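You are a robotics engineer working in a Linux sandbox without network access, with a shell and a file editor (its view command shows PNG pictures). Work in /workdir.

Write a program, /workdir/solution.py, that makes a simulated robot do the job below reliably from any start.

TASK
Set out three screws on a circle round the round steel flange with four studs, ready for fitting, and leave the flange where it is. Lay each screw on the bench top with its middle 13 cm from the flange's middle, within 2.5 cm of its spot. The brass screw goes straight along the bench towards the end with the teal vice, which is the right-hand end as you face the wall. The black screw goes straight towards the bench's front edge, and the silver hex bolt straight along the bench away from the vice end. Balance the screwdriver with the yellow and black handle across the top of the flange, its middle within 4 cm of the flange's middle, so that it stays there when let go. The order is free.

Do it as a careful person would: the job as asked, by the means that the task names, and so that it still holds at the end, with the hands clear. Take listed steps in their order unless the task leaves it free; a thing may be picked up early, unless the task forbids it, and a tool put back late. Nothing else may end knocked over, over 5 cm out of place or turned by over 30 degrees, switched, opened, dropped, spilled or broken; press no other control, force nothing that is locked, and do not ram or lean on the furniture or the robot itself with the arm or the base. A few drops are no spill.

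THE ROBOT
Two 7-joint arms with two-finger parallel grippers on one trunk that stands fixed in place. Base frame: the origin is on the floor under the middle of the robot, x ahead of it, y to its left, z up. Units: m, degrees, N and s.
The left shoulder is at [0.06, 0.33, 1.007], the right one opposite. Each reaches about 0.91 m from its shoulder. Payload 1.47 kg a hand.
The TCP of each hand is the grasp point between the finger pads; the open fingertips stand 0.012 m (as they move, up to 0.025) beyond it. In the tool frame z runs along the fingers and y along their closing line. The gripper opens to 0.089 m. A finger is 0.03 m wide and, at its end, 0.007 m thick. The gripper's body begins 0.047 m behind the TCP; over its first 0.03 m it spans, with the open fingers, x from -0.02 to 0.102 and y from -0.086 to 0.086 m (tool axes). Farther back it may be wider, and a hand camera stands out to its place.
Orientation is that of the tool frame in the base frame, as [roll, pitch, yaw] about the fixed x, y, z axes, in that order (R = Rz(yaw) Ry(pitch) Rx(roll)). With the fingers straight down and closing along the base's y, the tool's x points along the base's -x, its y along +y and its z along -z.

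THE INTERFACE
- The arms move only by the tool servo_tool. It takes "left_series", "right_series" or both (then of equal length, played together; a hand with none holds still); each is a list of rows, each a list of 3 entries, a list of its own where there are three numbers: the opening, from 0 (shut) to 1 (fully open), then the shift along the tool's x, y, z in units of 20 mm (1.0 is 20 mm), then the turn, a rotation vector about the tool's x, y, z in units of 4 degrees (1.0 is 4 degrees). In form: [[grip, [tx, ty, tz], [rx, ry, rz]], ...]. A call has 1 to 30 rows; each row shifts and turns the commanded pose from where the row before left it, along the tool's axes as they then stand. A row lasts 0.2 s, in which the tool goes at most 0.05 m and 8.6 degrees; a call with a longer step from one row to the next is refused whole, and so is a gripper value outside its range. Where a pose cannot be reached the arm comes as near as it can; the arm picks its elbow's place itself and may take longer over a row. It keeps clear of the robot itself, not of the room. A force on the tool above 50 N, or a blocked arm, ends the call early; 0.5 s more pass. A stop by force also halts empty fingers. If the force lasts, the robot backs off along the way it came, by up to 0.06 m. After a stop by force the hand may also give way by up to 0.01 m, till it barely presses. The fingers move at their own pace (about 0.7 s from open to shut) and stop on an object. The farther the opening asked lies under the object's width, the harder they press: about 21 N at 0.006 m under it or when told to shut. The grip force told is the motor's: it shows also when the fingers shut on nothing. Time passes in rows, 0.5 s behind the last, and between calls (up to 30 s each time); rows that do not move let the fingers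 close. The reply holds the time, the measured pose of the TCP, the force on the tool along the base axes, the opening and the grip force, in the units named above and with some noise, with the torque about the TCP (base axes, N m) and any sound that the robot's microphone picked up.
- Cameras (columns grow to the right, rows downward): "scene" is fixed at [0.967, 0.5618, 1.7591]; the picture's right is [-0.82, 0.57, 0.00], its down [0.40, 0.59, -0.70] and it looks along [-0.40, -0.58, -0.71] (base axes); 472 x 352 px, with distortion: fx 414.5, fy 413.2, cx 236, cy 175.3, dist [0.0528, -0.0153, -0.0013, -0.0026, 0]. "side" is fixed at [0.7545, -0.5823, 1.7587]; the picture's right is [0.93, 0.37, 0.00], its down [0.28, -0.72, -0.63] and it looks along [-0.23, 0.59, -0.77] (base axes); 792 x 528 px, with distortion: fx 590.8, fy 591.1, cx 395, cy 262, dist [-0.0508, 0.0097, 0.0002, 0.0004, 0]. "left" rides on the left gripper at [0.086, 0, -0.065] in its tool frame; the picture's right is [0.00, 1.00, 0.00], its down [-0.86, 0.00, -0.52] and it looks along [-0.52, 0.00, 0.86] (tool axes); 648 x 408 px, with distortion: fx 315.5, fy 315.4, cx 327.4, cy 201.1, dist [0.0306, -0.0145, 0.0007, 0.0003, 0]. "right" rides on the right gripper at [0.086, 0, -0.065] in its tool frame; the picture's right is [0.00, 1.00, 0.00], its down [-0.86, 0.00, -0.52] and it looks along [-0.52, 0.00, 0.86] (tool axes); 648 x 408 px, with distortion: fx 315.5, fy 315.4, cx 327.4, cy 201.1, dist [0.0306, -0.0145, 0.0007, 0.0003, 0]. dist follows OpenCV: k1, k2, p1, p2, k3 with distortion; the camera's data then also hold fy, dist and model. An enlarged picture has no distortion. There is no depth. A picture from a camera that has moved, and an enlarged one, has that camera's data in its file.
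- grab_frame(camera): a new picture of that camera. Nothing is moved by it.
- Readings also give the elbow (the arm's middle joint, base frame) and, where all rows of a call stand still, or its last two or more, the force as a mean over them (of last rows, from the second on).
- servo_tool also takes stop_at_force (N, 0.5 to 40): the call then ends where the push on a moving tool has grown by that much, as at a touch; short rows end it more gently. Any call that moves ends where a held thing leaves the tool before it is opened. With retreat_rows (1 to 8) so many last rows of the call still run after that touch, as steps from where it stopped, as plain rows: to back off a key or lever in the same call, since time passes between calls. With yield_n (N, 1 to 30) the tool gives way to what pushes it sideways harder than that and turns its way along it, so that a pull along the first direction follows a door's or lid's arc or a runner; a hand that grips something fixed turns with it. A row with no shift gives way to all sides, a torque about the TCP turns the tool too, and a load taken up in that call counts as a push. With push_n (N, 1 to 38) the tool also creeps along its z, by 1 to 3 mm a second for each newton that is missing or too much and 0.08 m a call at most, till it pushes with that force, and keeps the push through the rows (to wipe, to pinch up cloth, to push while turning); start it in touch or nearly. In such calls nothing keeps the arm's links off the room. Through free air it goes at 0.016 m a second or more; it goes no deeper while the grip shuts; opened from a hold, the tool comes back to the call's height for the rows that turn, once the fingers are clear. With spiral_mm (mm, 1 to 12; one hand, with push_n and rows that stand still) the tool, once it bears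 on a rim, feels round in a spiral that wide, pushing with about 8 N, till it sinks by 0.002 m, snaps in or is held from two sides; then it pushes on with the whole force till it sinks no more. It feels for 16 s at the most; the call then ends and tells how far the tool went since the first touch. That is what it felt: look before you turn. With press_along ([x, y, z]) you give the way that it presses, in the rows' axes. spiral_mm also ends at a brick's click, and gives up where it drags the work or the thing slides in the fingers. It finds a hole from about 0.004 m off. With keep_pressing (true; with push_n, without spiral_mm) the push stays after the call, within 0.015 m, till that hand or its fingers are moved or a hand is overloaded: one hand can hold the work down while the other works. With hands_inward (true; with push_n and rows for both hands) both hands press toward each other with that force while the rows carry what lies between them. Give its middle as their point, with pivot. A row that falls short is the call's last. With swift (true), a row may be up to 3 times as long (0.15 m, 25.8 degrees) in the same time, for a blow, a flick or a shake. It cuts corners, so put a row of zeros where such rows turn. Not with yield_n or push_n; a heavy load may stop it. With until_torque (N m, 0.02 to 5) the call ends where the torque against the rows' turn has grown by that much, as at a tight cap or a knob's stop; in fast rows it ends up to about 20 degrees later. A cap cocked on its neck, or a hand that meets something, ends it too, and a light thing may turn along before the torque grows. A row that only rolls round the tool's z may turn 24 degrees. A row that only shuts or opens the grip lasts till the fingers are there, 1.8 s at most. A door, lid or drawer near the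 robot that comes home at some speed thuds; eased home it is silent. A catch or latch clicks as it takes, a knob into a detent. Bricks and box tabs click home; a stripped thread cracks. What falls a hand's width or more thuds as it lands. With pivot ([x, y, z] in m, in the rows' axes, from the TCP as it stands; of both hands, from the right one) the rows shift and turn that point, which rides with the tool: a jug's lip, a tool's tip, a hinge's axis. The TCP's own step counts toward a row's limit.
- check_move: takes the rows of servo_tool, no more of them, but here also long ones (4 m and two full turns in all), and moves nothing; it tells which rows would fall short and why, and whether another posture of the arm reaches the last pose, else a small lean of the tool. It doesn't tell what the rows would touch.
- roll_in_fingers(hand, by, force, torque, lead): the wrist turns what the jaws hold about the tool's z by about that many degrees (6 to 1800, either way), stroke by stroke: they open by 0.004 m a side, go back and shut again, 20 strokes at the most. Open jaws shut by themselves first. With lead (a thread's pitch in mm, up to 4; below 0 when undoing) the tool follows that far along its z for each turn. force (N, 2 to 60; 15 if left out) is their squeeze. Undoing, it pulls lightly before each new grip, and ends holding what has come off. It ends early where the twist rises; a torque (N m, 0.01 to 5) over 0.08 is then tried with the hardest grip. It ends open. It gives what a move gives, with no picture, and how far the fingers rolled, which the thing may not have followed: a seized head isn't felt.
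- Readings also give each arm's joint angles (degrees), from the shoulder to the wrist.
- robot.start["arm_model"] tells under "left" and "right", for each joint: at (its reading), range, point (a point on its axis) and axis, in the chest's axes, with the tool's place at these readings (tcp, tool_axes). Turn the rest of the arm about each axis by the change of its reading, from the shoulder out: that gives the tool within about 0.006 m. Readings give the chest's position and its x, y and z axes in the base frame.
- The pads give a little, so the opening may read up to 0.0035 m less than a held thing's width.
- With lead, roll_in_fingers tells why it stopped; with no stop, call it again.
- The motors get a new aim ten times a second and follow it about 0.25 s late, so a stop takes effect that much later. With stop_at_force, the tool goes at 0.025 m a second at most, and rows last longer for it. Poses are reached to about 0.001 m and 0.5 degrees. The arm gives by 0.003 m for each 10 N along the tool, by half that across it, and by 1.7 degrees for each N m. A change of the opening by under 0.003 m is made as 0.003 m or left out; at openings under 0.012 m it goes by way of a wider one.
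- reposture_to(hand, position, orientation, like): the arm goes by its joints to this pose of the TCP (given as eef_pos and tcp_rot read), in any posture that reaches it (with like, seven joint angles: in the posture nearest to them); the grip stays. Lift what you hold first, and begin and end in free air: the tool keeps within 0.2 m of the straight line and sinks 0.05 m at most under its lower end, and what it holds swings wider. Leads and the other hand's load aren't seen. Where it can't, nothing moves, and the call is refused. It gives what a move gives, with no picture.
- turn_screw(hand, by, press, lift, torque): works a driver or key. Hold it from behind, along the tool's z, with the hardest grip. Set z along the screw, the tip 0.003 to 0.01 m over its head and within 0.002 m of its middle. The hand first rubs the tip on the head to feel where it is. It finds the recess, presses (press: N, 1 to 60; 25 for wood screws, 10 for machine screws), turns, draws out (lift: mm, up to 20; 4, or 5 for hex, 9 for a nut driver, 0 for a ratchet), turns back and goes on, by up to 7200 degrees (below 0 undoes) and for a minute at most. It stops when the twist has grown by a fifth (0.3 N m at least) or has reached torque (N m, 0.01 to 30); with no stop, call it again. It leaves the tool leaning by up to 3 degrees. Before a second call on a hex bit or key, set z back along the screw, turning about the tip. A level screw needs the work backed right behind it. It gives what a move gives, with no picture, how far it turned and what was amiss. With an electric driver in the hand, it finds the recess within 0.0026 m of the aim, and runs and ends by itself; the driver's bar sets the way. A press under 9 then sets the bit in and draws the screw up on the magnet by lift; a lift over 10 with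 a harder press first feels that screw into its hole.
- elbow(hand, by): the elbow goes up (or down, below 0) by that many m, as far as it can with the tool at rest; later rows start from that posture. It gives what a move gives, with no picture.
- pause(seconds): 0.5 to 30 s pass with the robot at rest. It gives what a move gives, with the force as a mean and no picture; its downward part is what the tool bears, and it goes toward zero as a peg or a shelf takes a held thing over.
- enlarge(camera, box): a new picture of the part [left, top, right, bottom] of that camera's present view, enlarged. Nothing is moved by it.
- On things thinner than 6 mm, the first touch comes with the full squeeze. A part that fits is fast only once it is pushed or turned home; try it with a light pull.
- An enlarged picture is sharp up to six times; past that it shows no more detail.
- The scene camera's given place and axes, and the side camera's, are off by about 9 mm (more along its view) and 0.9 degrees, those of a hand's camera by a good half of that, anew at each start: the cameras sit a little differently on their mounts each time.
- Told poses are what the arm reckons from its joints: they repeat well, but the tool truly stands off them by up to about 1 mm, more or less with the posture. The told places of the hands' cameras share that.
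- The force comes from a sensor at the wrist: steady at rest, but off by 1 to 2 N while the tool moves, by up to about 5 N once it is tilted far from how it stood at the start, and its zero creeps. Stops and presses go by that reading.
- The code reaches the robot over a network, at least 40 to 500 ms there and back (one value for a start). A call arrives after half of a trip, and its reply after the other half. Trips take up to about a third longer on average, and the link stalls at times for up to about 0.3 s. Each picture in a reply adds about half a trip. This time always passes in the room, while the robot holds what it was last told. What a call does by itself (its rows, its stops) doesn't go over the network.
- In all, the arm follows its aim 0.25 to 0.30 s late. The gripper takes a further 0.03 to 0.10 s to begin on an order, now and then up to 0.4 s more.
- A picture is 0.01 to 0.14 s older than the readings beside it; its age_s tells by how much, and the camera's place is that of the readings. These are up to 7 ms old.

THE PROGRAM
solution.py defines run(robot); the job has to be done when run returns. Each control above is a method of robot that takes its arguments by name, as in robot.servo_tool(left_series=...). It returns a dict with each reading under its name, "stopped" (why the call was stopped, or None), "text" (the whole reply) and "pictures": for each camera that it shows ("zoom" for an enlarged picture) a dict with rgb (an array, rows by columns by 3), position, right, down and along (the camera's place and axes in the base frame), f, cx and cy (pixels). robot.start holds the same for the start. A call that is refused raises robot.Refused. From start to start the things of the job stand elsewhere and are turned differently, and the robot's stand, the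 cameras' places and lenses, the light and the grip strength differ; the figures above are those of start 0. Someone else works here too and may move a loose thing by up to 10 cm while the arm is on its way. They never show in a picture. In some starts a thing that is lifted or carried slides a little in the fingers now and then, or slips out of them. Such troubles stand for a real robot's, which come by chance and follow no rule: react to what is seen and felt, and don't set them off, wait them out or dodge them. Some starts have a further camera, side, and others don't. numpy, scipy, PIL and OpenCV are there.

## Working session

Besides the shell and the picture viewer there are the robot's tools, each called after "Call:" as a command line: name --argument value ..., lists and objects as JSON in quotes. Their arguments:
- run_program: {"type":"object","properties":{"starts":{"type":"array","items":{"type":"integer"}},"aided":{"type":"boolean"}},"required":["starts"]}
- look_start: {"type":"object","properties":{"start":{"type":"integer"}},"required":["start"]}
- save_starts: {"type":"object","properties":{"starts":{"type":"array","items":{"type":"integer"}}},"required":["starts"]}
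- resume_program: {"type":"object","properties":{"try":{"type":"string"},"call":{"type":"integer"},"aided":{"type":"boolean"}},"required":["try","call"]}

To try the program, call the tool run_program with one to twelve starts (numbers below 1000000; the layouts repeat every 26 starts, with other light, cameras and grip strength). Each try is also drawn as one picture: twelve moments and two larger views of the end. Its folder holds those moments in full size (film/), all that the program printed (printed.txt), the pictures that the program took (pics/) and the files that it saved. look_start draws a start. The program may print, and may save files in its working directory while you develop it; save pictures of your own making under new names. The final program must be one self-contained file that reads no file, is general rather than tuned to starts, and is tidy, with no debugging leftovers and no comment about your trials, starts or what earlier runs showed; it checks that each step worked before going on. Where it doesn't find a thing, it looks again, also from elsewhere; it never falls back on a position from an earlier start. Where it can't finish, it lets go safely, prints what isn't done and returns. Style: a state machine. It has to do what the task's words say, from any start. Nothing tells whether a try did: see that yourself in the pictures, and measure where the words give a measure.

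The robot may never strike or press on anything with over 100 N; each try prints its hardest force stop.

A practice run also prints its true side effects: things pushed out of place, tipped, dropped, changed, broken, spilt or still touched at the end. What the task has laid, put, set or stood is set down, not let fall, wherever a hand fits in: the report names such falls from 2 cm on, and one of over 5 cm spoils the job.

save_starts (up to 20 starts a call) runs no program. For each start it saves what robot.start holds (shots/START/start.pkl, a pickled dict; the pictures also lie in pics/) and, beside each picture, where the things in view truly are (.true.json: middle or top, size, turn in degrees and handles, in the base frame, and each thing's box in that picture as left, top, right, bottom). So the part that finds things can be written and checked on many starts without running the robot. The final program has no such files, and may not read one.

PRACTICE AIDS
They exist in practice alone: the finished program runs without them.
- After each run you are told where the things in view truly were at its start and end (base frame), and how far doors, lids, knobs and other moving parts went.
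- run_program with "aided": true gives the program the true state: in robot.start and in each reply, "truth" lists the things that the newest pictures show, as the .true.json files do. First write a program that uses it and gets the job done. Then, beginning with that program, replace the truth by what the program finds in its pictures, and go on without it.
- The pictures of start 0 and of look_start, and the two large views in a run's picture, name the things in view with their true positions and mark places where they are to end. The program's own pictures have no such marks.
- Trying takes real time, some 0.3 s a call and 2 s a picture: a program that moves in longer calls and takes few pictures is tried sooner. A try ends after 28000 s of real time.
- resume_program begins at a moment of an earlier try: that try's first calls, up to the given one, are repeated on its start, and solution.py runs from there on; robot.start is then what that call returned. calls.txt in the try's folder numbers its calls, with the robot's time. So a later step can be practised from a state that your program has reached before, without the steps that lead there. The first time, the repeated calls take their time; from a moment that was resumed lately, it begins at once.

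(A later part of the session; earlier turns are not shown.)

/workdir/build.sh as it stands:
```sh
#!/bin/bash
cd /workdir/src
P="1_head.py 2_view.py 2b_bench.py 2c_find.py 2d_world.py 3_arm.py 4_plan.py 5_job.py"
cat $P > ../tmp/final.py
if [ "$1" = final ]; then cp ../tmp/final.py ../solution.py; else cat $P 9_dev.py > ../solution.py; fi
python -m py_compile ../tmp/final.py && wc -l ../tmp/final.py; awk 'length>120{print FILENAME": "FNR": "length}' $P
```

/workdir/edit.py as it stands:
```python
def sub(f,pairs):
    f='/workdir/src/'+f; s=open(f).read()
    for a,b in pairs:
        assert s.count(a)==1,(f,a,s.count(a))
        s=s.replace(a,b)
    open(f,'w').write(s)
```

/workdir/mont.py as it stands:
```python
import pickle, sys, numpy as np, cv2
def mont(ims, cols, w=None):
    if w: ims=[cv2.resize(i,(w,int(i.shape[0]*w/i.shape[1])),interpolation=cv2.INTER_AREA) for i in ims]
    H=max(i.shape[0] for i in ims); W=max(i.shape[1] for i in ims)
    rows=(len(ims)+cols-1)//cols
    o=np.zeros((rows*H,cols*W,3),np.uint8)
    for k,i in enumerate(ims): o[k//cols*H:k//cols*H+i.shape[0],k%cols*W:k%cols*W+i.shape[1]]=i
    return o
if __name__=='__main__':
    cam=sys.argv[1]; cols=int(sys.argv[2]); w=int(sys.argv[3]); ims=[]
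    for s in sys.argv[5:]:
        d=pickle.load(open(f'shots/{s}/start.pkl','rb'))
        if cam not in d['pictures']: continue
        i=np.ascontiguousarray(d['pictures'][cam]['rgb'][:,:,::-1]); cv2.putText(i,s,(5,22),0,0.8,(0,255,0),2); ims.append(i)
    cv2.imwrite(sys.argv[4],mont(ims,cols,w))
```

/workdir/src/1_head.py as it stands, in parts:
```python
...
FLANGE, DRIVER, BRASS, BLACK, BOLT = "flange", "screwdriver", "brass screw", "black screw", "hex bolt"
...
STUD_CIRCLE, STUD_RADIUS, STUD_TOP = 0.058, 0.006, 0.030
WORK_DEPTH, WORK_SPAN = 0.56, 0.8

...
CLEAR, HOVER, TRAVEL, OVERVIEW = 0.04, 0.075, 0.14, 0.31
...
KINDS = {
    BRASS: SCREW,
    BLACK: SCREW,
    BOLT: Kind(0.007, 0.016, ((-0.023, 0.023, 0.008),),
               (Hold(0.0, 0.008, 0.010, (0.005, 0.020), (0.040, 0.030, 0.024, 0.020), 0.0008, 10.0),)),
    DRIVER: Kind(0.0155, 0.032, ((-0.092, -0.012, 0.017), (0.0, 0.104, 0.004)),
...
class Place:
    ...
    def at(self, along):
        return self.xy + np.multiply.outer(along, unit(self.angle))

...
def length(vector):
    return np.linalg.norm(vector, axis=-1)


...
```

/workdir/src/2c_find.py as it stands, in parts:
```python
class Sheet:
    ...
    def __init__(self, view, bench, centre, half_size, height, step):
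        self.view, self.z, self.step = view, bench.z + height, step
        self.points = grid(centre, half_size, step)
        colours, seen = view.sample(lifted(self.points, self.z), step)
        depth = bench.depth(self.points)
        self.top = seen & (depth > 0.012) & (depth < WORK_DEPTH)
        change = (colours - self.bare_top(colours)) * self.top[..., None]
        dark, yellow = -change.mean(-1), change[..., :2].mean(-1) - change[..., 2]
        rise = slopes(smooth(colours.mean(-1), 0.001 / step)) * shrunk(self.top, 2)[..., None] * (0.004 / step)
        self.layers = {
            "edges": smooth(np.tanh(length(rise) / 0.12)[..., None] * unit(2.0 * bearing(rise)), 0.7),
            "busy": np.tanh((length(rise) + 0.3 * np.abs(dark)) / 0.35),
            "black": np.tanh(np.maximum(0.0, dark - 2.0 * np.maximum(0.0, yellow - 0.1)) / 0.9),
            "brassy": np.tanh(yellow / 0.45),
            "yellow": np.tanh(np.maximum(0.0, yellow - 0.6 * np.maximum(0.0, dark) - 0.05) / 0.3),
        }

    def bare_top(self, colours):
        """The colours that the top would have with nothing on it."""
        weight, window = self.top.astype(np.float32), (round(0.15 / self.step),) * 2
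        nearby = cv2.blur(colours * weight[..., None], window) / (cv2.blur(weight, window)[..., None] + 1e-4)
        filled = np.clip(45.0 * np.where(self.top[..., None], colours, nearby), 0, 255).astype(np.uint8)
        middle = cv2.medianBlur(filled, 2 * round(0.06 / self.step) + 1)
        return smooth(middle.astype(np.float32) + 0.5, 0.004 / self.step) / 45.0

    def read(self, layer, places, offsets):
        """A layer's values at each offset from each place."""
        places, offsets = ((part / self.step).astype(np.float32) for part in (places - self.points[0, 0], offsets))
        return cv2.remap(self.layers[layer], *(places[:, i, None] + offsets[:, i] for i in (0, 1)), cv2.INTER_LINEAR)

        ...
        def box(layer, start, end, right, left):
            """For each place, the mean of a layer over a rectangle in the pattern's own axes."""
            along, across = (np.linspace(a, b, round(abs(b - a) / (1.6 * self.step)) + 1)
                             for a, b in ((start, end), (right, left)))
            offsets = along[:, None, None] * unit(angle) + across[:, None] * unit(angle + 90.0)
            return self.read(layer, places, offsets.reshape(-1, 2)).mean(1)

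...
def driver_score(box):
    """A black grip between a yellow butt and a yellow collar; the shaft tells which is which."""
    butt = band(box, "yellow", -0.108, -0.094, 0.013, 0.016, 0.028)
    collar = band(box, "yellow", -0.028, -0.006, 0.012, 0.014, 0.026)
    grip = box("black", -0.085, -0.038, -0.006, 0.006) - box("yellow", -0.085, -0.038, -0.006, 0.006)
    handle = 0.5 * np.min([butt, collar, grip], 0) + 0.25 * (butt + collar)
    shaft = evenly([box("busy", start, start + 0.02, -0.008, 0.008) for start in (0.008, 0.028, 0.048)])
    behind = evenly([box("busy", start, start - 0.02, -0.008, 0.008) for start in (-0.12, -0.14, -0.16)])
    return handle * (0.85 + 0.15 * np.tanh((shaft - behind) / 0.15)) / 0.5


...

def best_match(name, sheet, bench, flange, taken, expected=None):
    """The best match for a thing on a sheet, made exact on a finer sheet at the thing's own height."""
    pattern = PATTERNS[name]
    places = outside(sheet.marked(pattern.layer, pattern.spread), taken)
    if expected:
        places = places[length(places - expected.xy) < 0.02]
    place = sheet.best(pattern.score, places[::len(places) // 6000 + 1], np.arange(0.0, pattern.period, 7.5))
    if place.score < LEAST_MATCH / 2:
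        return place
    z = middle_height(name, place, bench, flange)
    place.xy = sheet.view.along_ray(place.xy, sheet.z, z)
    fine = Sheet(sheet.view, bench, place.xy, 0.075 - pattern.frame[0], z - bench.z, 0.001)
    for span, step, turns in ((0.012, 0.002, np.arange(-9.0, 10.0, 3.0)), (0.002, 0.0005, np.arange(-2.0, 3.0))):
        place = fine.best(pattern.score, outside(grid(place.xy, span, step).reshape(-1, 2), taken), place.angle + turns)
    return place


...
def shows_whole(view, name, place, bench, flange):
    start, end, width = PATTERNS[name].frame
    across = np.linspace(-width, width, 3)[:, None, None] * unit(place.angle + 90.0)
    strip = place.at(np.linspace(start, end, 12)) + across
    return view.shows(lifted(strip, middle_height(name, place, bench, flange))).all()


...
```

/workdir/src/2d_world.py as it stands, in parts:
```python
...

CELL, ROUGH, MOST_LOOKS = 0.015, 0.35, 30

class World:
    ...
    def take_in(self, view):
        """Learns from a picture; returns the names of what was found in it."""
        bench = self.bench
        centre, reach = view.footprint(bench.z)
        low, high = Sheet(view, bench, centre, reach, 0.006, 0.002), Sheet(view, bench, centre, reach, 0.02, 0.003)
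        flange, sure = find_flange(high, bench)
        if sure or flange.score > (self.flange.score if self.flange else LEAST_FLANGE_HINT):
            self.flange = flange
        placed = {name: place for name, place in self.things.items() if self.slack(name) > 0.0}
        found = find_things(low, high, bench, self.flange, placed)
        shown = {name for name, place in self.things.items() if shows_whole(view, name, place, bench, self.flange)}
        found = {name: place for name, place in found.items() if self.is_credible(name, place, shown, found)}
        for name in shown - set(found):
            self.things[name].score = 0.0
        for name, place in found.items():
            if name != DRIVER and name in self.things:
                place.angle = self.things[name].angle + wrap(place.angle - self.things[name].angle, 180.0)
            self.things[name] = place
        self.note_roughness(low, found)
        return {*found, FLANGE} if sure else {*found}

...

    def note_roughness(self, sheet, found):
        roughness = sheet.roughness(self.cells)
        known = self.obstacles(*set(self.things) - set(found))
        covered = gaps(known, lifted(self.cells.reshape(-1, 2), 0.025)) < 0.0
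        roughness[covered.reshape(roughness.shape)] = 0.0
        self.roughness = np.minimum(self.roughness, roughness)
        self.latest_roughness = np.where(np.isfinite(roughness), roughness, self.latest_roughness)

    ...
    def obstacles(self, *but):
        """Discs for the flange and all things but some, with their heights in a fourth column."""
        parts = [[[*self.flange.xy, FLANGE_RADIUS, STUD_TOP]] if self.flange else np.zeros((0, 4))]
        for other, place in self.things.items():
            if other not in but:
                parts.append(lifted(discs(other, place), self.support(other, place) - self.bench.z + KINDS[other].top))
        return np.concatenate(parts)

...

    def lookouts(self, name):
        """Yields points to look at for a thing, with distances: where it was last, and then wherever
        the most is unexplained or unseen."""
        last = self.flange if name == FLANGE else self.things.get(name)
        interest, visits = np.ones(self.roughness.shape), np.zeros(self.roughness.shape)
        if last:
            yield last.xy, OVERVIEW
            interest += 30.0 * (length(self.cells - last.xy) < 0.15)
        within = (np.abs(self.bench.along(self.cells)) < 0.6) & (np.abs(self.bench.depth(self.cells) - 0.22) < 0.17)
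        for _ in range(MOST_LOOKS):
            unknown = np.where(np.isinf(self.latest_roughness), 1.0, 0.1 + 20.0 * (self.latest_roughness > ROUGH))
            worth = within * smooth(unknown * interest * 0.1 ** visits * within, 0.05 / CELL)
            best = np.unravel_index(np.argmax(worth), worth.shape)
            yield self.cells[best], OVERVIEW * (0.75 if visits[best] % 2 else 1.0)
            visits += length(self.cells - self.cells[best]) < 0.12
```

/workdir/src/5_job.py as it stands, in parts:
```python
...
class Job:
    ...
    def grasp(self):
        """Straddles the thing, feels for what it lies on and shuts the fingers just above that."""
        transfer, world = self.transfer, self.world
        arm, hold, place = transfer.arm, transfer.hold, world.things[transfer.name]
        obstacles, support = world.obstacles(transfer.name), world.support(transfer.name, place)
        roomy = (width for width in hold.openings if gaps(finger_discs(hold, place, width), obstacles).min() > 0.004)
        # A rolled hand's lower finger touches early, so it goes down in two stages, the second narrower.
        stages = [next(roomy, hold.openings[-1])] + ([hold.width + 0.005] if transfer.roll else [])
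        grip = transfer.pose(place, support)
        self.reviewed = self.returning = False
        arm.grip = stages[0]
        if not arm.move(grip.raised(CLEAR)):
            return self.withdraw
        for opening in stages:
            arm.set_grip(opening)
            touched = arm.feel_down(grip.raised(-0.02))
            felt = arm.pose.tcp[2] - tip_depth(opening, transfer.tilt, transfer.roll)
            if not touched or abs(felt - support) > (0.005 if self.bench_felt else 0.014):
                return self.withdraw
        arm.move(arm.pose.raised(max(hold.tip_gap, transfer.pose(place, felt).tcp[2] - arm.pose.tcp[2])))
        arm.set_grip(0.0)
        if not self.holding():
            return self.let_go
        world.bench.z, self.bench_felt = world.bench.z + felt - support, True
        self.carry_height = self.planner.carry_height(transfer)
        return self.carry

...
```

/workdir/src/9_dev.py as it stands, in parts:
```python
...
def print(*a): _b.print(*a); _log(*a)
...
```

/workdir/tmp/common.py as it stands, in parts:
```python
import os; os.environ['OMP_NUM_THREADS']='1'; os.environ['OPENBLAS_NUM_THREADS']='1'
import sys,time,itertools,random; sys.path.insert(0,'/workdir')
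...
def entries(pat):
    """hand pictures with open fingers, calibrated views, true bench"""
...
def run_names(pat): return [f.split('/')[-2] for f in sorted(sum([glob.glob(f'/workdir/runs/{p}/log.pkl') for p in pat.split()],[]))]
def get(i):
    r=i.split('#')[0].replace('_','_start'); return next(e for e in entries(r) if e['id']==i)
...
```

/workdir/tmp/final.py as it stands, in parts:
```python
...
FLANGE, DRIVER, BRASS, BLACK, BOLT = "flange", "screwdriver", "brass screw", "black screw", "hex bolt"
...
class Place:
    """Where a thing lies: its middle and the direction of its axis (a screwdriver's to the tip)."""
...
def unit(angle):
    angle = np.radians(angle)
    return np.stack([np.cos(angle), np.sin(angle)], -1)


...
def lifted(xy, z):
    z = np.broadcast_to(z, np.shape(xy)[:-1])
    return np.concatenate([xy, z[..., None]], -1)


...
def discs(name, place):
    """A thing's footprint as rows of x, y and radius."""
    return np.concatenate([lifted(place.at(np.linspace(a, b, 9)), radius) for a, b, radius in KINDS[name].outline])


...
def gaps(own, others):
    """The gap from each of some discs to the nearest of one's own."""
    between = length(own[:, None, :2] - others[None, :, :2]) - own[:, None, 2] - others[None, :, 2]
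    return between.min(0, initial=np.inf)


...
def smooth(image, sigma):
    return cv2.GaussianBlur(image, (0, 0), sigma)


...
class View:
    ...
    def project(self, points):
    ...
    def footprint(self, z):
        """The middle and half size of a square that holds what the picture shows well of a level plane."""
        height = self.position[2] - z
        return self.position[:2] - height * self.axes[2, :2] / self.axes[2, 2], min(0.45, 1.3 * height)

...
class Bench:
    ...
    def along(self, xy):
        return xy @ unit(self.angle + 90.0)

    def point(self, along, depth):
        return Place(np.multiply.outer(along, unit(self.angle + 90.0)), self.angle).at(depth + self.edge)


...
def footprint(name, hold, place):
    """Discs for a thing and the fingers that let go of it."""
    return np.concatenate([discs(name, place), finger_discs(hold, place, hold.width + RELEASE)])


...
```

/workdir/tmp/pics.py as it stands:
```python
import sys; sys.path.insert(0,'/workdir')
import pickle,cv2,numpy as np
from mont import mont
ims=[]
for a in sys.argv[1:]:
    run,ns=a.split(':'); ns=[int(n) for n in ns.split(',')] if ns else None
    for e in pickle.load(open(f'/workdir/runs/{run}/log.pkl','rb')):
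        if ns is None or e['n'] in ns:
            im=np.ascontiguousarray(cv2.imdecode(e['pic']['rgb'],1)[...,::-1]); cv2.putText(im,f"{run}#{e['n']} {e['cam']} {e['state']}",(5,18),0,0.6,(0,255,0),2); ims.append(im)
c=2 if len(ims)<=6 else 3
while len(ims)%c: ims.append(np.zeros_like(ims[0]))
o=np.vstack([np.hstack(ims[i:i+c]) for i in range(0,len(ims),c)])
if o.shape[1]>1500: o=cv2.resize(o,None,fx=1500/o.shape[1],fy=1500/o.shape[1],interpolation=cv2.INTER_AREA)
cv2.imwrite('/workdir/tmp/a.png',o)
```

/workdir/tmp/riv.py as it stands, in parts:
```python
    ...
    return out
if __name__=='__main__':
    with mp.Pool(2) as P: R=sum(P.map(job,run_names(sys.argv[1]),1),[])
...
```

```bash
cd /workdir && grep -a "saw" runs/009_start70/log.txt | head -14 | cut -c1-170; grep -a -E "saw|approach|withdraw|review" runs/009_start71/log.txt | sed 's/ from / /; s/    saw //' | cut -c1-150; python tmp/pics.py 009_start70:2,4,12,14,16,18
```

```text
    saw #8 from [0.6  0.25 1.31] 0.9s fla 0.679 0.050 0 (0.81) | bla 0.527 0.298 8 (0.67) | hex 0.527 0.155 1 (0.93)
    saw #8 from [0.42 0.49 1.31] 0.8s hex 0.524 0.161 -2 (1.38)
    saw #8 from [ 0.6  -0.26  1.31] 0.8s bra 0.574 -0.308 -180 (1.07) | bla 0.561 -0.238 0 (1.29)
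    saw #8 from [ 0.42 -0.5   1.31] 0.5s bra 0.576 -0.309 -179 (1.26) | bla 0.563 -0.239 0 (1.30)
    saw #10 from [0.66 0.06 1.25] 0.7s fla 0.681 0.047 0 (0.76) | hex 0.532 0.149 1 (0.96)
    saw #12 from [0.58 0.32 1.24] 0.9s hex 0.527 0.158 -2 (0.91)
    saw #14 from [0.77 0.35 1.24] 0.9s 
    saw #16 from [0.58 0.32 1.17] 0.9s hex 0.528 0.159 -4 (1.27)
    saw #19 from [ 0.78 -0.39  1.25] 0.9s 
    saw #21 from [ 0.77 -0.05  1.24] 0.8s 
    saw #23 from [ 0.66 -0.21  1.25] 0.5s bra 0.574 -0.308 179 (1.17) | bla 0.562 -0.237 0 (1.22)
    saw #25 from [0.64 0.08 1.25] 0.7s fla 0.680 0.049 0 (0.73) | hex 0.531 0.152 6 (0.86)
    saw #27 from [ 0.64 -0.48  1.25] 0.7s bra 0.575 -0.311 -179 (1.18)
    saw #29 from [ 0.6  -0.25  1.17] 0.4s bra 0.574 -0.310 -180 (1.15) | bla 0.560 -0.240 0 (1.32)
#8 [0.6  0.25 1.32] 0.8s bra 0.588 0.158 -136 (0.98) | bla 0.507 0.253 -135 (1.25)
#8 [0.42 0.49 1.32] 0.7s fla 0.553 0.499 44 (0.84) | bla 0.502 0.252 -136 (1.28)
#8 [ 0.6  -0.25  1.32] 0.3s 
#8 [ 0.42 -0.49  1.32] 0.2s 
#10 [0.55 0.5  1.25] 1.0s fla 0.551 0.503 44 (0.80)
#12 [0.36 0.72 1.25] 0.6s hex 0.172 0.589 51 (0.69)
#14 [0.59 0.18 1.25] 0.6s bra 0.586 0.161 -136 (0.93) | bla 0.507 0.252 -135 (1.35)
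#16 [0.36 0.74 1.25] 0.8s scr 0.364 0.744 -107 (1.39)
[39s #17] approach brass screw left at 0.0 facing 180.0 tilt 15.0 roll 0.0 -> [0.643 0.411] 195 final True
#19 [0.62 0.2  1.13] 0.5s bra 0.588 0.163 -136 (0.90)
[66s #28] withdraw open 0.0173 dz -0.0000 at [0.643 0.411]
#31 [0.55 0.51 1.24] 1.0s fla 0.550 0.503 44 (0.82) | bra 0.642 0.409 -166 (1.20)
[71s #32] approach black screw left at 0.0 facing 180.0 tilt 15.0 roll 0.0 -> [0.458 0.411] 175 final True
#34 [0.54 0.29 1.12] 0.2s bla 0.505 0.256 -135 (1.26)
#35 [0.54 0.29 1.12] 0.3s bla 0.505 0.256 -136 (1.25)
[96s #44] withdraw open 0.0173 dz -0.0005 at [0.458 0.411]
#47 [0.55 0.51 1.24] 0.7s fla 0.550 0.502 44 (0.81) | bra 0.643 0.409 -167 (1.21) | bla 0.458 0.409 172 (1.16)
[100s #48] approach hex bolt left at 0.0 facing 0.0 tilt 10.0 roll 0.0 -> [0.458 0.594] 395 final True
#50 [0.21 0.64 1.12] 0.3s hex 0.163 0.583 42 (0.74)
#51 [0.21 0.64 1.12] 0.3s hex 0.163 0.583 42 (0.73)
[128s #60] withdraw open 0.0196 dz -0.0001 at [0.457 0.595]
#63 [0.55 0.51 1.24] 0.4s fla 0.550 0.503 44 (0.82) | bra 0.643 0.409 -167 (1.21) | bla 0.459 0.410 172 (1.14) | hex 0.464 0.587 34 (0.93)
[131s #64] approach screwdriver left at -0.045 facing 180.0 tilt 15.0 roll 0.0 -> [0.54  0.493] 224 final True
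#66 [0.39 0.83 1.12] 0.7s scr 0.363 0.743 -107 (1.40)
[150s #72] withdraw open 0.0269 dz -0.0006 at [0.362 0.743]
#75 [0.55 0.51 1.25] 0.5s fla 0.551 0.503 44 (0.81) | bra 0.643 0.409 -166 (1.22) | bla 0.458 0.409 172 (1.14) | hex 0.464 0.587 33 (0.91)
#77 [0.36 0.75 1.24] 1.1s 
#79 [0.41 0.68 1.24] 1.0s hex 0.457 0.593 34 (1.06)
#81 [0.41 0.68 1.17] 0.8s hex 0.457 0.593 32 (1.08)
#83 [0.27 0.77 1.24] 0.6s hex 0.455 0.594 34 (1.12)
#85 [0.77 0.34 1.25] 1.1s bra 0.644 0.410 -165 (1.01)
#87 [0.48 0.41 1.24] 0.4s bla 0.458 0.407 174 (1.14) | hex 0.462 0.581 31 (0.88)
#89 [0.41 0.68 1.24] 1.0s hex 0.457 0.592 34 (1.03)
#91 [0.82 0.17 1.21] 0.9s 
#93 [0.28 0.64 1.24] 0.6s hex 0.456 0.591 34 (1.14)
#95 [0.46 0.41 1.17] 0.3s bla 0.458 0.407 174 (1.23) | hex 0.463 0.578 30 (0.79)
#97 [0.15 0.95 1.25] 1.4s 
#99 [0.27 0.79 1.17] 1.5s 
#101 [0.08 0.67 1.24] 0.5s 
#103 [0.78 0.35 1.17] 1.1s bra 0.644 0.410 -165 (1.09)
#105 [0.74 0.06 1.24] 0.8s 
#107 [0.61 0.22 1.24] 0.6s bra 0.645 0.407 -164 (1.28)
#109 [0.47 0.57 1.24] 0.5s fla 0.550 0.502 44 (0.84) | bra 0.642 0.408 -167 (1.21) | bla 0.457 0.409 172 (1.28) | hex 0.461 0.590 34 (0.84)
#111 [0.04 0.8  1.25] 0.6s 
#113 [0.35 0.51 1.23] 0.6s 
#115 [0.63 0.44 1.24] 0.7s bra 0.643 0.410 -166 (1.08) | bla 0.462 0.409 172 (1.17)
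#117 [0.43 0.7  1.17] 1.8s 
#119 [0.73 0.19 1.25] 1.3s 
#121 [0.46 0.26 1.24] 0.6s bla 0.459 0.404 174 (1.35)
#123 [0.68 0.42 1.17] 0.8s bra 0.643 0.410 -166 (1.09)
#125 [0.44 0.56 1.17] 0.7s hex 0.459 0.590 36 (0.94)
#127 [0.64 0.07 1.24] 0.8s 
#129 [0.28 0.64 1.17] 0.5s 
#131 [0.2  0.61 1.23] 0.4s 
#133 [0.28 0.81 1.24] 1.0s scr 0.422 0.722 -114 (1.47)
[279s #134] approach screwdriver left at -0.045 facing 180.0 tilt 15.0 roll 0.0 -> [0.54  0.492] 224 final True
#136 [0.46 0.81 1.12] 0.9s scr 0.423 0.721 -110 (1.55)
[306s #145] withdraw open 0.0437 dz -0.0001 at [0.539 0.493]
#148 [0.55 0.51 1.24] 0.4s fla 0.551 0.504 44 (0.73) | bra 0.643 0.409 -166 (1.17) | bla 0.458 0.410 174 (1.09) | hex 0.465 0.587 34 (0.94) | scr 0.54
[309s #148] review 
#150 [0.55 0.51 1.24] 0.4s fla 0.550 0.503 44 (0.74) | bra 0.642 0.409 -166 (1.19) | bla 0.458 0.410 172 (1.08) | hex 0.464 0.586 34 (0.93) | scr 0.54
```

View /workdir/tmp/a.png

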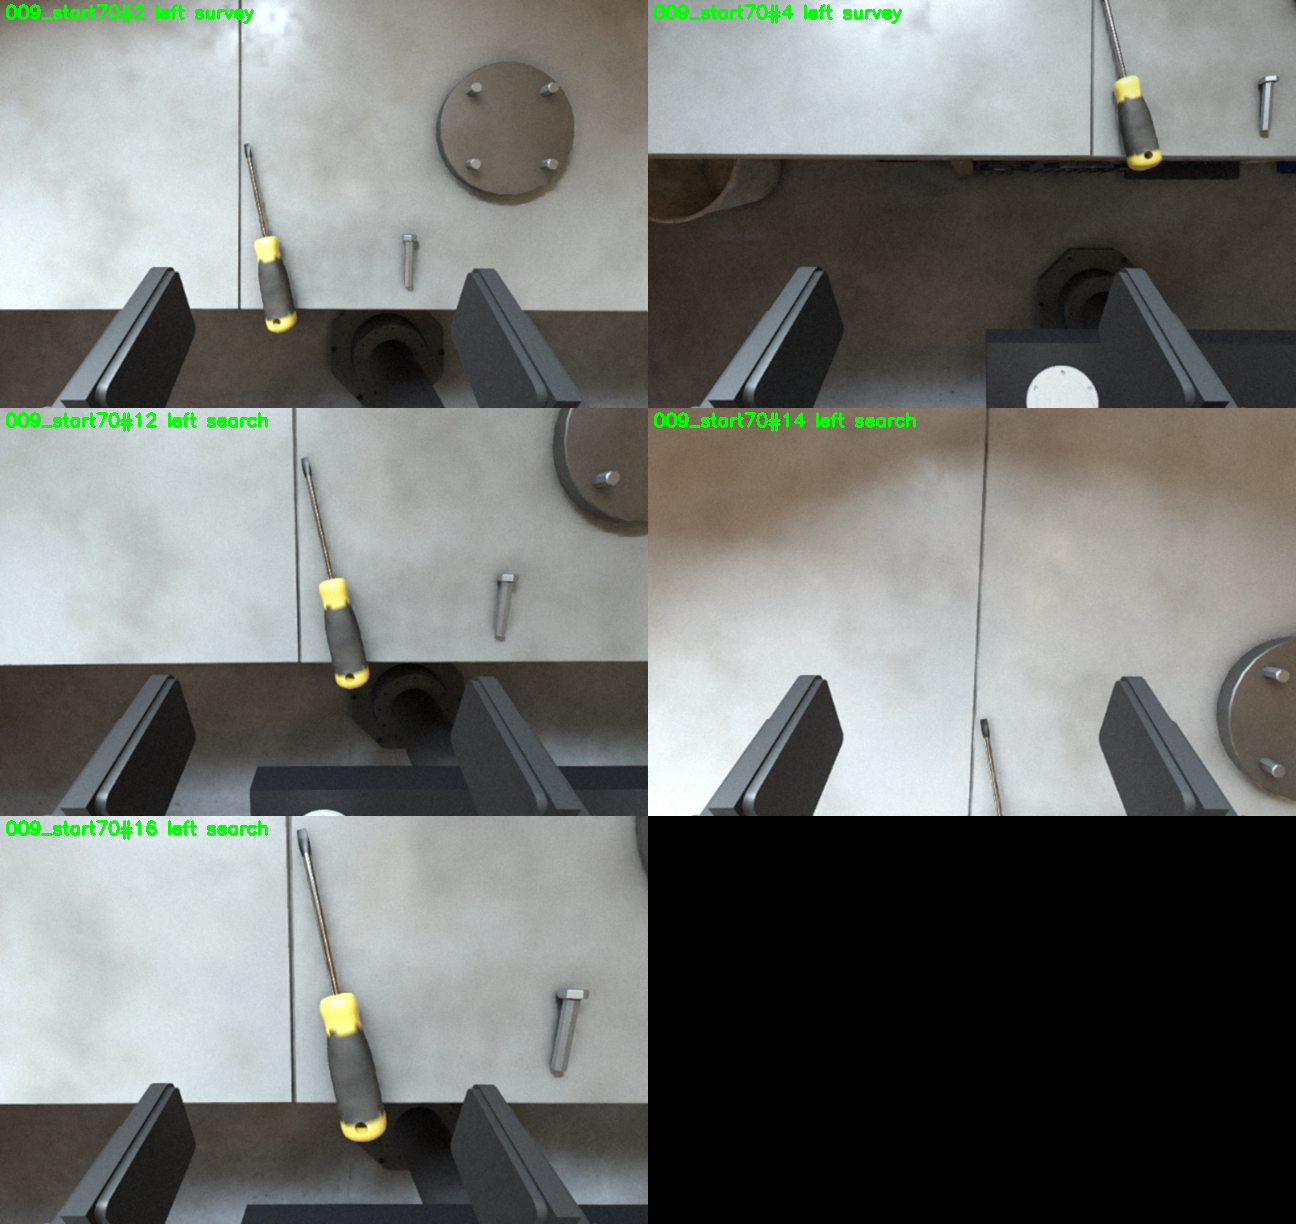

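```bash
cd /workdir && grep -a -A8 "131s #64" runs/009_start71/log.txt | cut -c1-170; grep -a truth runs/009_start71/log.txt | grep screwd; python tmp/pics.py 009_start71:66,77,79,83,133,50
```

```text
[131s #64] approach screwdriver left at -0.045 facing 180.0 tilt 15.0 roll 0.0 -> [0.54  0.493] 224 final True
[136s #65] aim 
    saw #66 from [0.39 0.83 1.12] 0.7s scr 0.363 0.743 -107 (1.40)
[136s #66] grasp 
      truth 137.7 servo screwdriver [0.363, 0.745, 0.955] -> [0.425, 0.723, 0.948] -110.0 161
[148s #71] let_go open 0.0 dz -0.0006 at [0.362 0.743]
[150s #72] withdraw open 0.0269 dz -0.0006 at [0.362 0.743]
[151s #73] search flange
    saw #75 from [0.55 0.51 1.25] 0.5s fla 0.551 0.503 44 (0.81) | bra 0.643 0.409 -166 (1.22) | bla 0.458 0.409 172 (1.14) | hex 0.464 0.587 33 (0.91)
      truth 137.7 servo screwdriver [0.363, 0.745, 0.955] -> [0.425, 0.723, 0.948] -110.0 161
      truth 297.5 servo screwdriver [0.424, 0.723, 0.948] -> [0.424, 0.723, 0.99] -110.0 158
      truth 300.8 servo screwdriver [0.424, 0.723, 0.99] -> [0.541, 0.494, 0.991] -136.0 157
      truth 304.8 servo screwdriver [0.541, 0.494, 0.991] -> [0.541, 0.494, 0.964] -136.0 157
```

View /workdir/tmp/a.png

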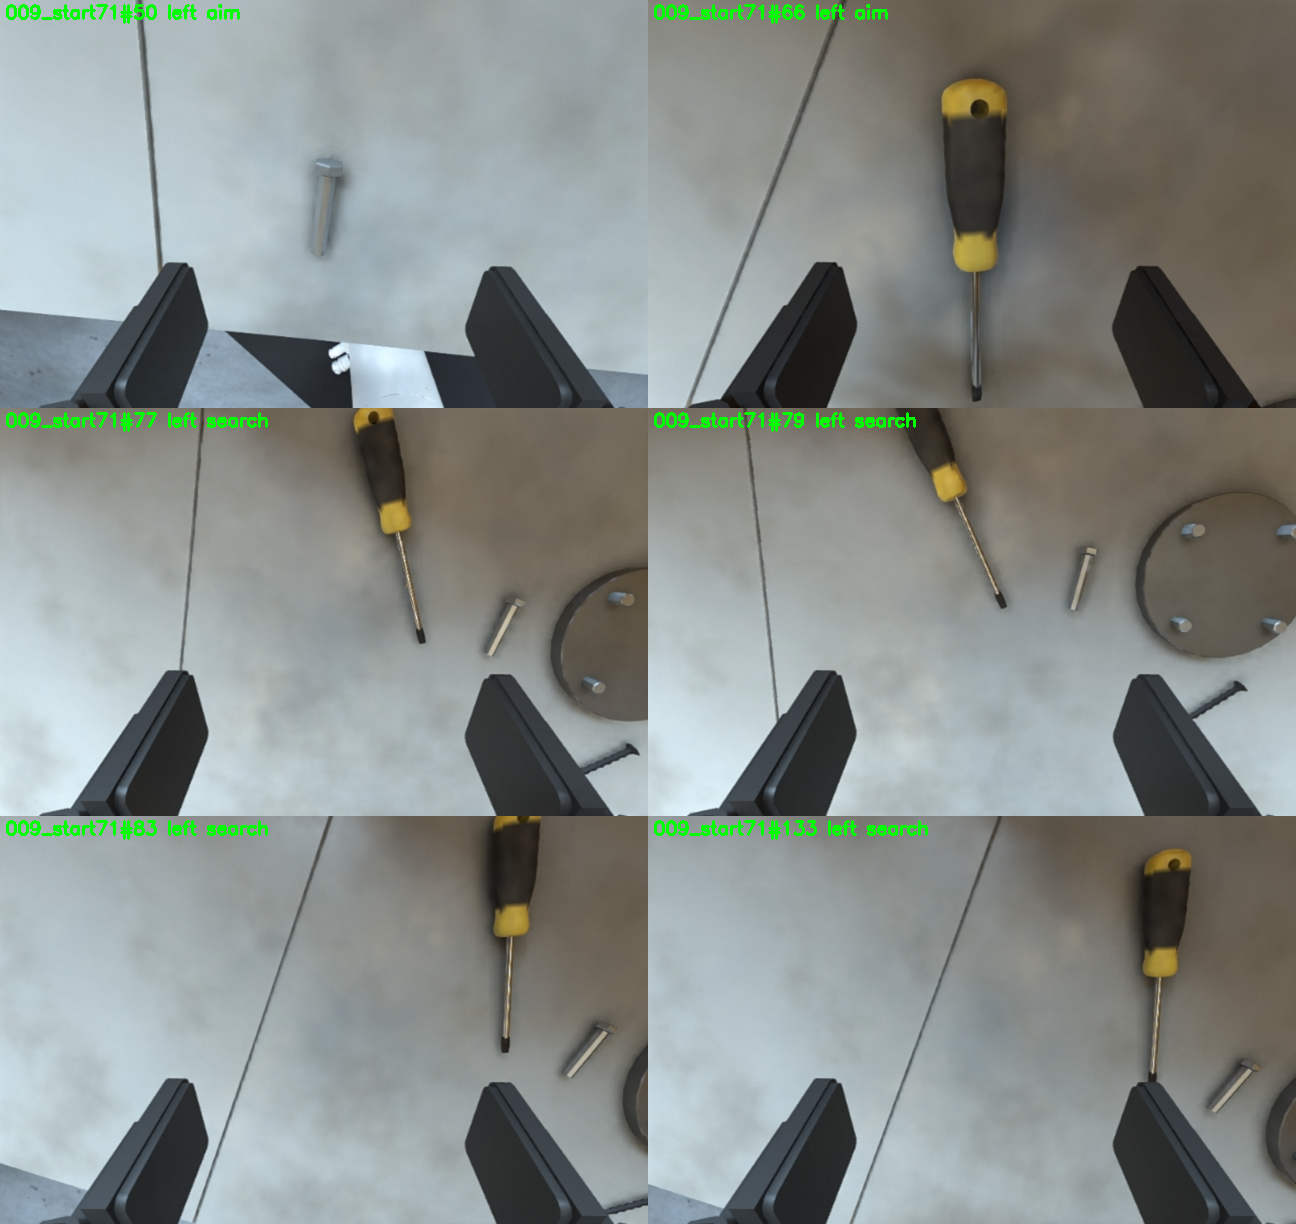

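```bash
cd /workdir && python - <<'E'
from edit import sub
sub('2c_find.py',[
("""        change = (colours - self.bare_top(colours)) * self.top[..., None]
        dark, yellow = -change.mean(-1), change[..., :2].mean(-1) - change[..., 2]
""","""        # Colours count a little way past the front edge, since a handle may overhang it.
        change = (colours - self.bare_top(colours)) * (self.top | seen & (np.abs(depth) < OVERHANG))[..., None]
        dark, yellow = -change.mean(-1), change[..., :2].mean(-1) - change[..., 2]
        dusky = np.tanh(np.maximum(0.0, dark - 2.0 * np.maximum(0.0, yellow - 0.1)) / 0.9)
"""),
("""np.tanh((length(rise) + 0.3 * np.abs(dark)) / 0.35),
            "black": np.tanh(np.maximum(0.0, dark - 2.0 * np.maximum(0.0, yellow - 0.1)) / 0.9),
            "brassy": np.tanh(yellow / 0.45),
""","""np.tanh((length(rise) + 0.3 * np.abs(dark)) / 0.35) * self.top,
            "dusky": dusky,
            "black": dusky * self.top,
            "brassy": np.tanh(yellow / 0.45) * self.top,
"""),
("""(round(0.15 / self.step),) * 2""","""(round(3 * OVERHANG / self.step),) * 2"""),
("""grip = box("black", -0.085""","""grip = box("dusky", -0.085"""),
])
sub('1_head.py',[("WORK_DEPTH, WORK_SPAN = 0.56, 0.8","WORK_DEPTH, WORK_SPAN, OVERHANG = 0.56, 0.8, 0.06")])
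sub('2d_world.py',[("self.note_roughness(low, found)","self.note_roughness(low)"),("def note_roughness(self, sheet, found)","def note_roughness(self, sheet)"),
("self.obstacles(*set(self.things) - set(found))","self.obstacles(*(name for name, place in self.things.items() if not place.score))"),
])
s=open('src/2d_world.py').read()
s=s[:s.index("    def lookouts")]+'''    def lookouts(self, name):
        """Yields points to look at for a thing, with distances: round where it was last, and then
        wherever the most is unexplained or unseen."""
        bench, last = self.bench, self.flange if name == FLANGE else self.things.get(name)
        if last:
            middle = last.xy if name == FLANGE else last.at(KINDS[name].holds[0].at)
            for deeper, scale in ((0.0, 1.0), (0.08, 1.1), (-0.08, 1.0), (0.0, 0.75)):
                depth = np.clip(bench.depth(middle) + deeper, 0.0, LOOK_DEPTH)
                yield bench.point(bench.along(middle), depth), scale * OVERVIEW
        within = (np.abs(bench.along(self.cells)) < LOOK_SPAN) & (bench.depth(self.cells) < LOOK_DEPTH)
        visits = np.zeros(within.shape)
        for _ in range(MOST_LOOKS):
            unknown = np.where(np.isinf(self.latest_roughness), 1.0, 0.1 + 20.0 * (self.latest_roughness > ROUGH))
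            worth = within * smooth(within * unknown * 0.2 ** visits, 0.04 / CELL)
            best = np.unravel_index(np.argmax(worth), worth.shape)
            # A place that is visited again is seen from farther off, then from nearer.
            yield self.cells[best], OVERVIEW * (1.0, 1.25, 0.75)[int(visits[best]) % 3]
            visits += length(self.cells - self.cells[best]) < 0.12
'''
s=s.replace("CELL, ROUGH, MOST_LOOKS = 0.015, 0.35, 30","CELL, ROUGH = 0.015, 0.35\nLOOK_DEPTH, LOOK_SPAN, MOST_LOOKS = 0.44, 0.65, 30")
open('src/2d_world.py','w').write(s)
sub('5_job.py',[("""            if not touched or abs(felt - support) > (0.005 if self.bench_felt else 0.014):
                return self.withdraw
""","""            if self.bench_felt:
                # At the bench's edge a finger sinks lower before it touches, or misses altogether.
                felt = max(felt, support - 0.002)
            if felt - support > (0.005 if self.bench_felt else 0.014) or not (touched or self.bench_felt):
                return self.withdraw
""")])
E
./build.sh; cd tmp; time python full.py '007_* 008_* 009_*'
```

```text
1228 ../tmp/final.py
== flange: visible 195 pct [0.57 0.62 0.73 0.79 0.91] err [1.9 3.6 9.9] aim err [0. 0. 0.]
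   low : 009_73#75s=0.56 009_73#73s=0.57 008_56#74s=0.57 008_56#76s=0.58 009_68#91s=0.59 009_69#73s=0.59 008_62#132s=0.60 008_62#6s=0.62 008_62#134s=0.62 008_57#106s=0.62
   false(0): 
== brass screw: visible 229 pct [0.87 0.97 1.08 1.18 1.31] err [ 2.   4.4 10.6] aim err [1.5 3.2 3.5]
   low : 008_57#41s=0.81 008_57#56s=0.82 008_59#2s=0.86 009_67#6s=0.89 009_75#8s=0.93 008_60#61s=0.94 009_68#91s=0.95 009_68#40s=0.96 008_57#89s=0.96 008_57#73s=0.97
   false(2): 009_70#145s=0.51 008_57#60a=0.42
== black screw: visible 232 pct [0.75 0.9  1.1  1.21 1.41] err [ 2.2  5.4 10. ] aim err [1.9 3.9 5.5]
   low : 007_0#21s=0.64 007_0#6s=0.72 008_55#13s=0.75 008_55#43a=0.76 008_64#87s=0.76 007_0#45a=0.77 008_55#6s=0.77 007_0#10s=0.78 008_55#104s=0.84 007_0#8s=0.84
   false(10): 009_70#196s=0.98 008_58#4s=0.56 009_68#4s=0.54 009_75#4s=0.53 008_54#4s=0.53 008_58#77a=0.51 008_58#16s=0.48 008_57#94a=0.47 009_70#45s=0.44 009_71#119s=0.43
== hex bolt: visible 198 pct [0.61 0.74 0.85 1.   1.4 ] err [ 4.5  9.4 15.7] aim err [2.4 6.2 8.2]
   low : 009_76#2s=0.53 008_63#17s=0.54 009_76#78s=0.61 007_0#10s=0.64 008_58#22s=0.65 009_76#80s=0.66 009_72#2s=0.67 008_59#58s=0.70 008_53#18s=0.71 008_59#73s=0.73
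   false(13): 009_70#160s=0.69 007_14#84s=0.60 008_61#59s=0.58 007_14#82s=0.58 007_0#89s=0.55 008_61#57a=0.54 008_61#61s=0.53 009_68#4s=0.48 009_70#166s=0.48 009_70#52s=0.46
== screwdriver: visible 150 pct [0.8  1.03 1.18 1.3  1.47] err [ 2.8  6.1 12.6] aim err [2.9 5.1 7.7]
   low : 007_0#18s=0.78 009_68#60a=0.79 007_0#89s=0.81 007_0#4s=0.86 008_63#72a=0.96 008_60#81s=0.98 008_53#78a=1.02 007_0#2s=1.03 007_0#92a=1.04 008_64#91s=1.04
   false(1): 009_71#99s=0.43
hints true [0.21 0.31 0.42 0.51 0.71] false [('008_61#6', np.float64(0.39)), ('009_65#6', np.float64(0.37)), ('008_61#109', np.float64(0.34)), ('009_74#76', np.float64(0.34)), ('008_57#76', np.float64(0.31)), ('008_56#2', np.float64(0.31))]
real	4m17.172s
user	8m23.059s
sys	0m1.250s
```

```bash
cd /workdir && python tmp/pics.py 009_start70:196,160,145 009_start76:78,2 009_start68:60; cd tmp;  python - <<'E'
from common import *
R=pickle.load(open('full.pkl','rb'))
for x in R:
    if x['name']!='hint' and x['score']>.6 and not x['ok']: print(x['id'],x['name'],x['p'],round(x['score'],2),get(x['id'])['view'].project(lifted(x['p'][0],0.946)))
print([(x['id'],round(x['score'],2)) for x in R if x['name']==DRIVER and x['id'].startswith('009_70') and x['vis']])
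E
```

```text
007_14#84 hex bolt (array([ 0.68384855, -0.21837752]), np.float64(247.0)) 0.6 [453.25548473 135.04958064]
009_70#160 hex bolt (array([0.63964   , 0.34100439]), np.float64(179.0)) 0.69 [296.75986769 301.87710214]
009_70#196 black screw (array([0.5281513 , 0.29813528]), np.float64(-170.5)) 0.98 [240.5937883  354.69874113]
[('009_70#2', 1.21), ('009_70#4', 1.13), ('009_70#12', 1.28), ('009_70#16', 1.28), ('009_70#48', 1.29), ('009_70#60', 1.25), ('009_70#132', 1.29), ('009_70#136', 1.3), ('009_70#138', 1.06), ('009_70#174', 1.28), ('009_70#190', 1.26)]
```

View /workdir/tmp/a.png

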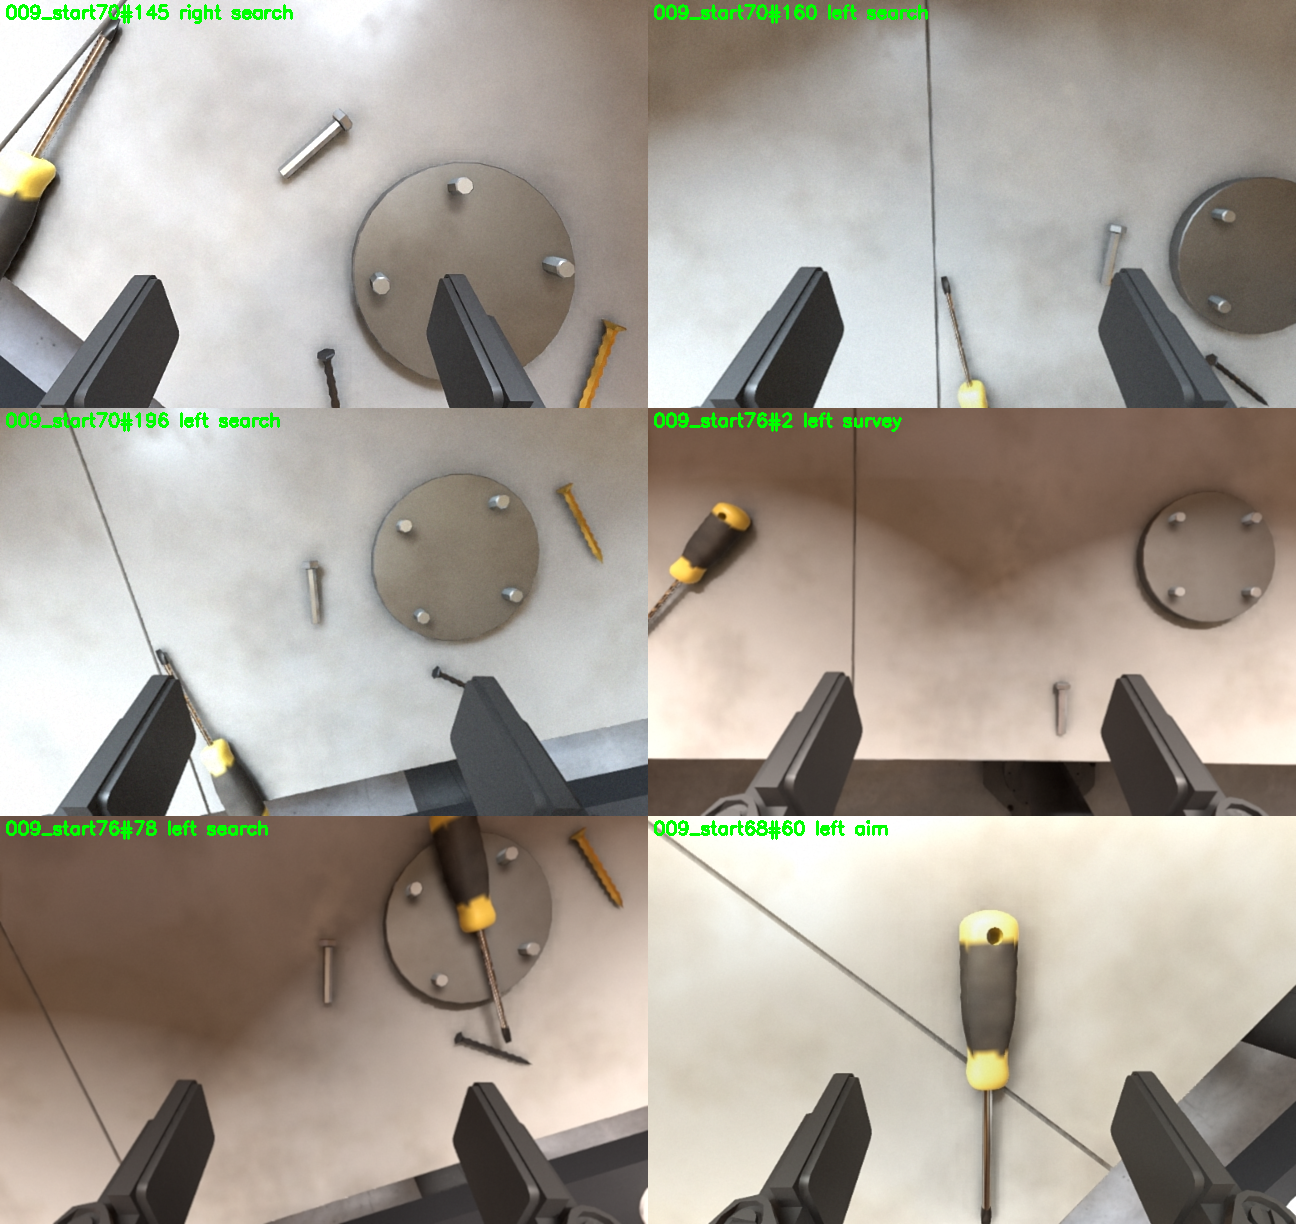

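```bash
cd /workdir/tmp && cat > bolt.py <<'E'
import os; os.environ['OMP_NUM_THREADS']='1'; os.environ['OPENBLAS_NUM_THREADS']='1'
import common,multiprocessing as mp
from common import *
src=open('/workdir/src/2c_find.py').read()
old='np.tanh((length(rise) + 0.3 * np.abs(dark)) / 0.35) * self.top'
VAR={'base':old,
 's25':'np.tanh((length(rise) + 0.3 * np.abs(dark)) / 0.25) * self.top',
 'med25':'np.tanh(np.maximum(0,(b:=length(rise) + 0.3 * np.abs(dark))-np.median(b[self.top] if self.top.any() else 0)) / 0.22) * self.top',
 'med15':'np.tanh(np.maximum(0,(b:=length(rise) + 0.3 * np.abs(dark))-1.5*np.median(b[self.top] if self.top.any() else 0)) / 0.15) * self.top',
 'rise':'np.tanh(np.maximum(0,(b:=length(rise))-np.median(b[self.top] if self.top.any() else 0)) / 0.15) * self.top'}
NS={}
for k,v in VAR.items():
    ns=dict(vars(common)); ns['LEAST_MATCH']=0.3; exec(src.replace(old,v),ns); NS[k]=ns
def job(run):
    out=[]; last=None
    for e in entries(run):
        if last is not None and length(e['view'].position-last)<0.002: continue
        last=e['view'].position; T=e['T']; c,r=e['view'].footprint(0.94); t=T.get(BOLT)
        vis=t is not None and all(shows_whole(e['view'],BOLT,Place(t.xy+0.004*unit(k),t.angle),e['bench'],None) for k in (0,90,180,270))
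        if not vis and e['n']%3: continue
        bar=np.concatenate([discs(n,p)+[0,0,0.014] for n,p in T.items() if n!=FLANGE]+([lifted(T[FLANGE].xy+0.07*unit(np.arange(0,360,10.)),0.02)] if FLANGE in T else []))
        tip=np.concatenate([discs(n,p)+[0,0,0.014] for n,p in T.items() if n not in(FLANGE,DRIVER)]+([discs(DRIVER,T[DRIVER])[:9]+[0,0,0.014]] if DRIVER in T else [])+([lifted(T[FLANGE].xy+0.07*unit(np.arange(0,360,10.)),0.02)] if FLANGE in T else []))
        for k,ns in NS.items():
            low=ns['Sheet'](e['view'],e['bench'],c,r,0.006,0.002)
            if vis:
                p=ns['best_match'](BOLT,low,e['bench'],None,np.zeros((0,3)),t); out.append((k,'t',e['id'],p.score,length(p.xy-t.xy)))
            if len(T)==5 and e['n']%3==0:
                p=ns['best_match'](BOLT,low,e['bench'],None,tip)
                if shows_whole(e['view'],BOLT,p,e['bench'],None): out.append((k,'s' if gaps(discs(DRIVER,T[DRIVER]),lifted(p.xy[None],0.02))[0]<0 else 'f',e['id'],p.score,0))
    return out
if __name__=='__main__':
    with mp.Pool(2) as P: R=sum(P.map(job,run_names(sys.argv[1]),1),[])
    for k in VAR:
        g=lambda c,i:np.array([r[i] for r in R if r[0]==k and r[1]==c])
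        print(k,'true',np.sort(g('t',3))[:6].round(2),np.median(g('t',3)).round(2),'err',(1000*np.percentile(g('t',4),[50,95])).round(1),'shaft',np.sort(g('s',3))[-4:].round(2),'false',np.sort(g('f',3))[-4:].round(2))
E
time python bolt.py '007_* 008_* 009_*'
```

```text
base true [0.53 0.54 0.61 0.64 0.65 0.66] 1.0 err [4.4 9.3] shaft [0.59 0.59 0.6  0.77] false [0.08 0.22 0.3  0.31]
s25 true [0.59 0.63 0.65 0.7  0.7  0.7 ] 1.11 err [4.4 9.4] shaft [0.6  0.63 0.65 0.73] false [0.11 0.27 0.33]
med25 true [0.81 0.94 0.98 0.99 1.02 1.04] 1.4 err [4.4 9.5] shaft [0.81 0.83 0.84 0.92] false [0.4  0.42 0.43 0.67]
med15 true [1.02 1.05 1.17 1.2  1.21 1.22] 1.64 err [4.4 9.5] shaft [0.89 0.92 0.96 0.99] false [0.55 0.58 0.93 1.17]
rise true [0.76 0.79 0.84 0.87 0.88 0.9 ] 1.32 err [4.9 9.6] shaft [0.84 0.87 0.89 0.95] false [0.44 0.81 0.85 0.93]
real	1m49.214s
user	3m33.095s
sys	0m2.163s
```

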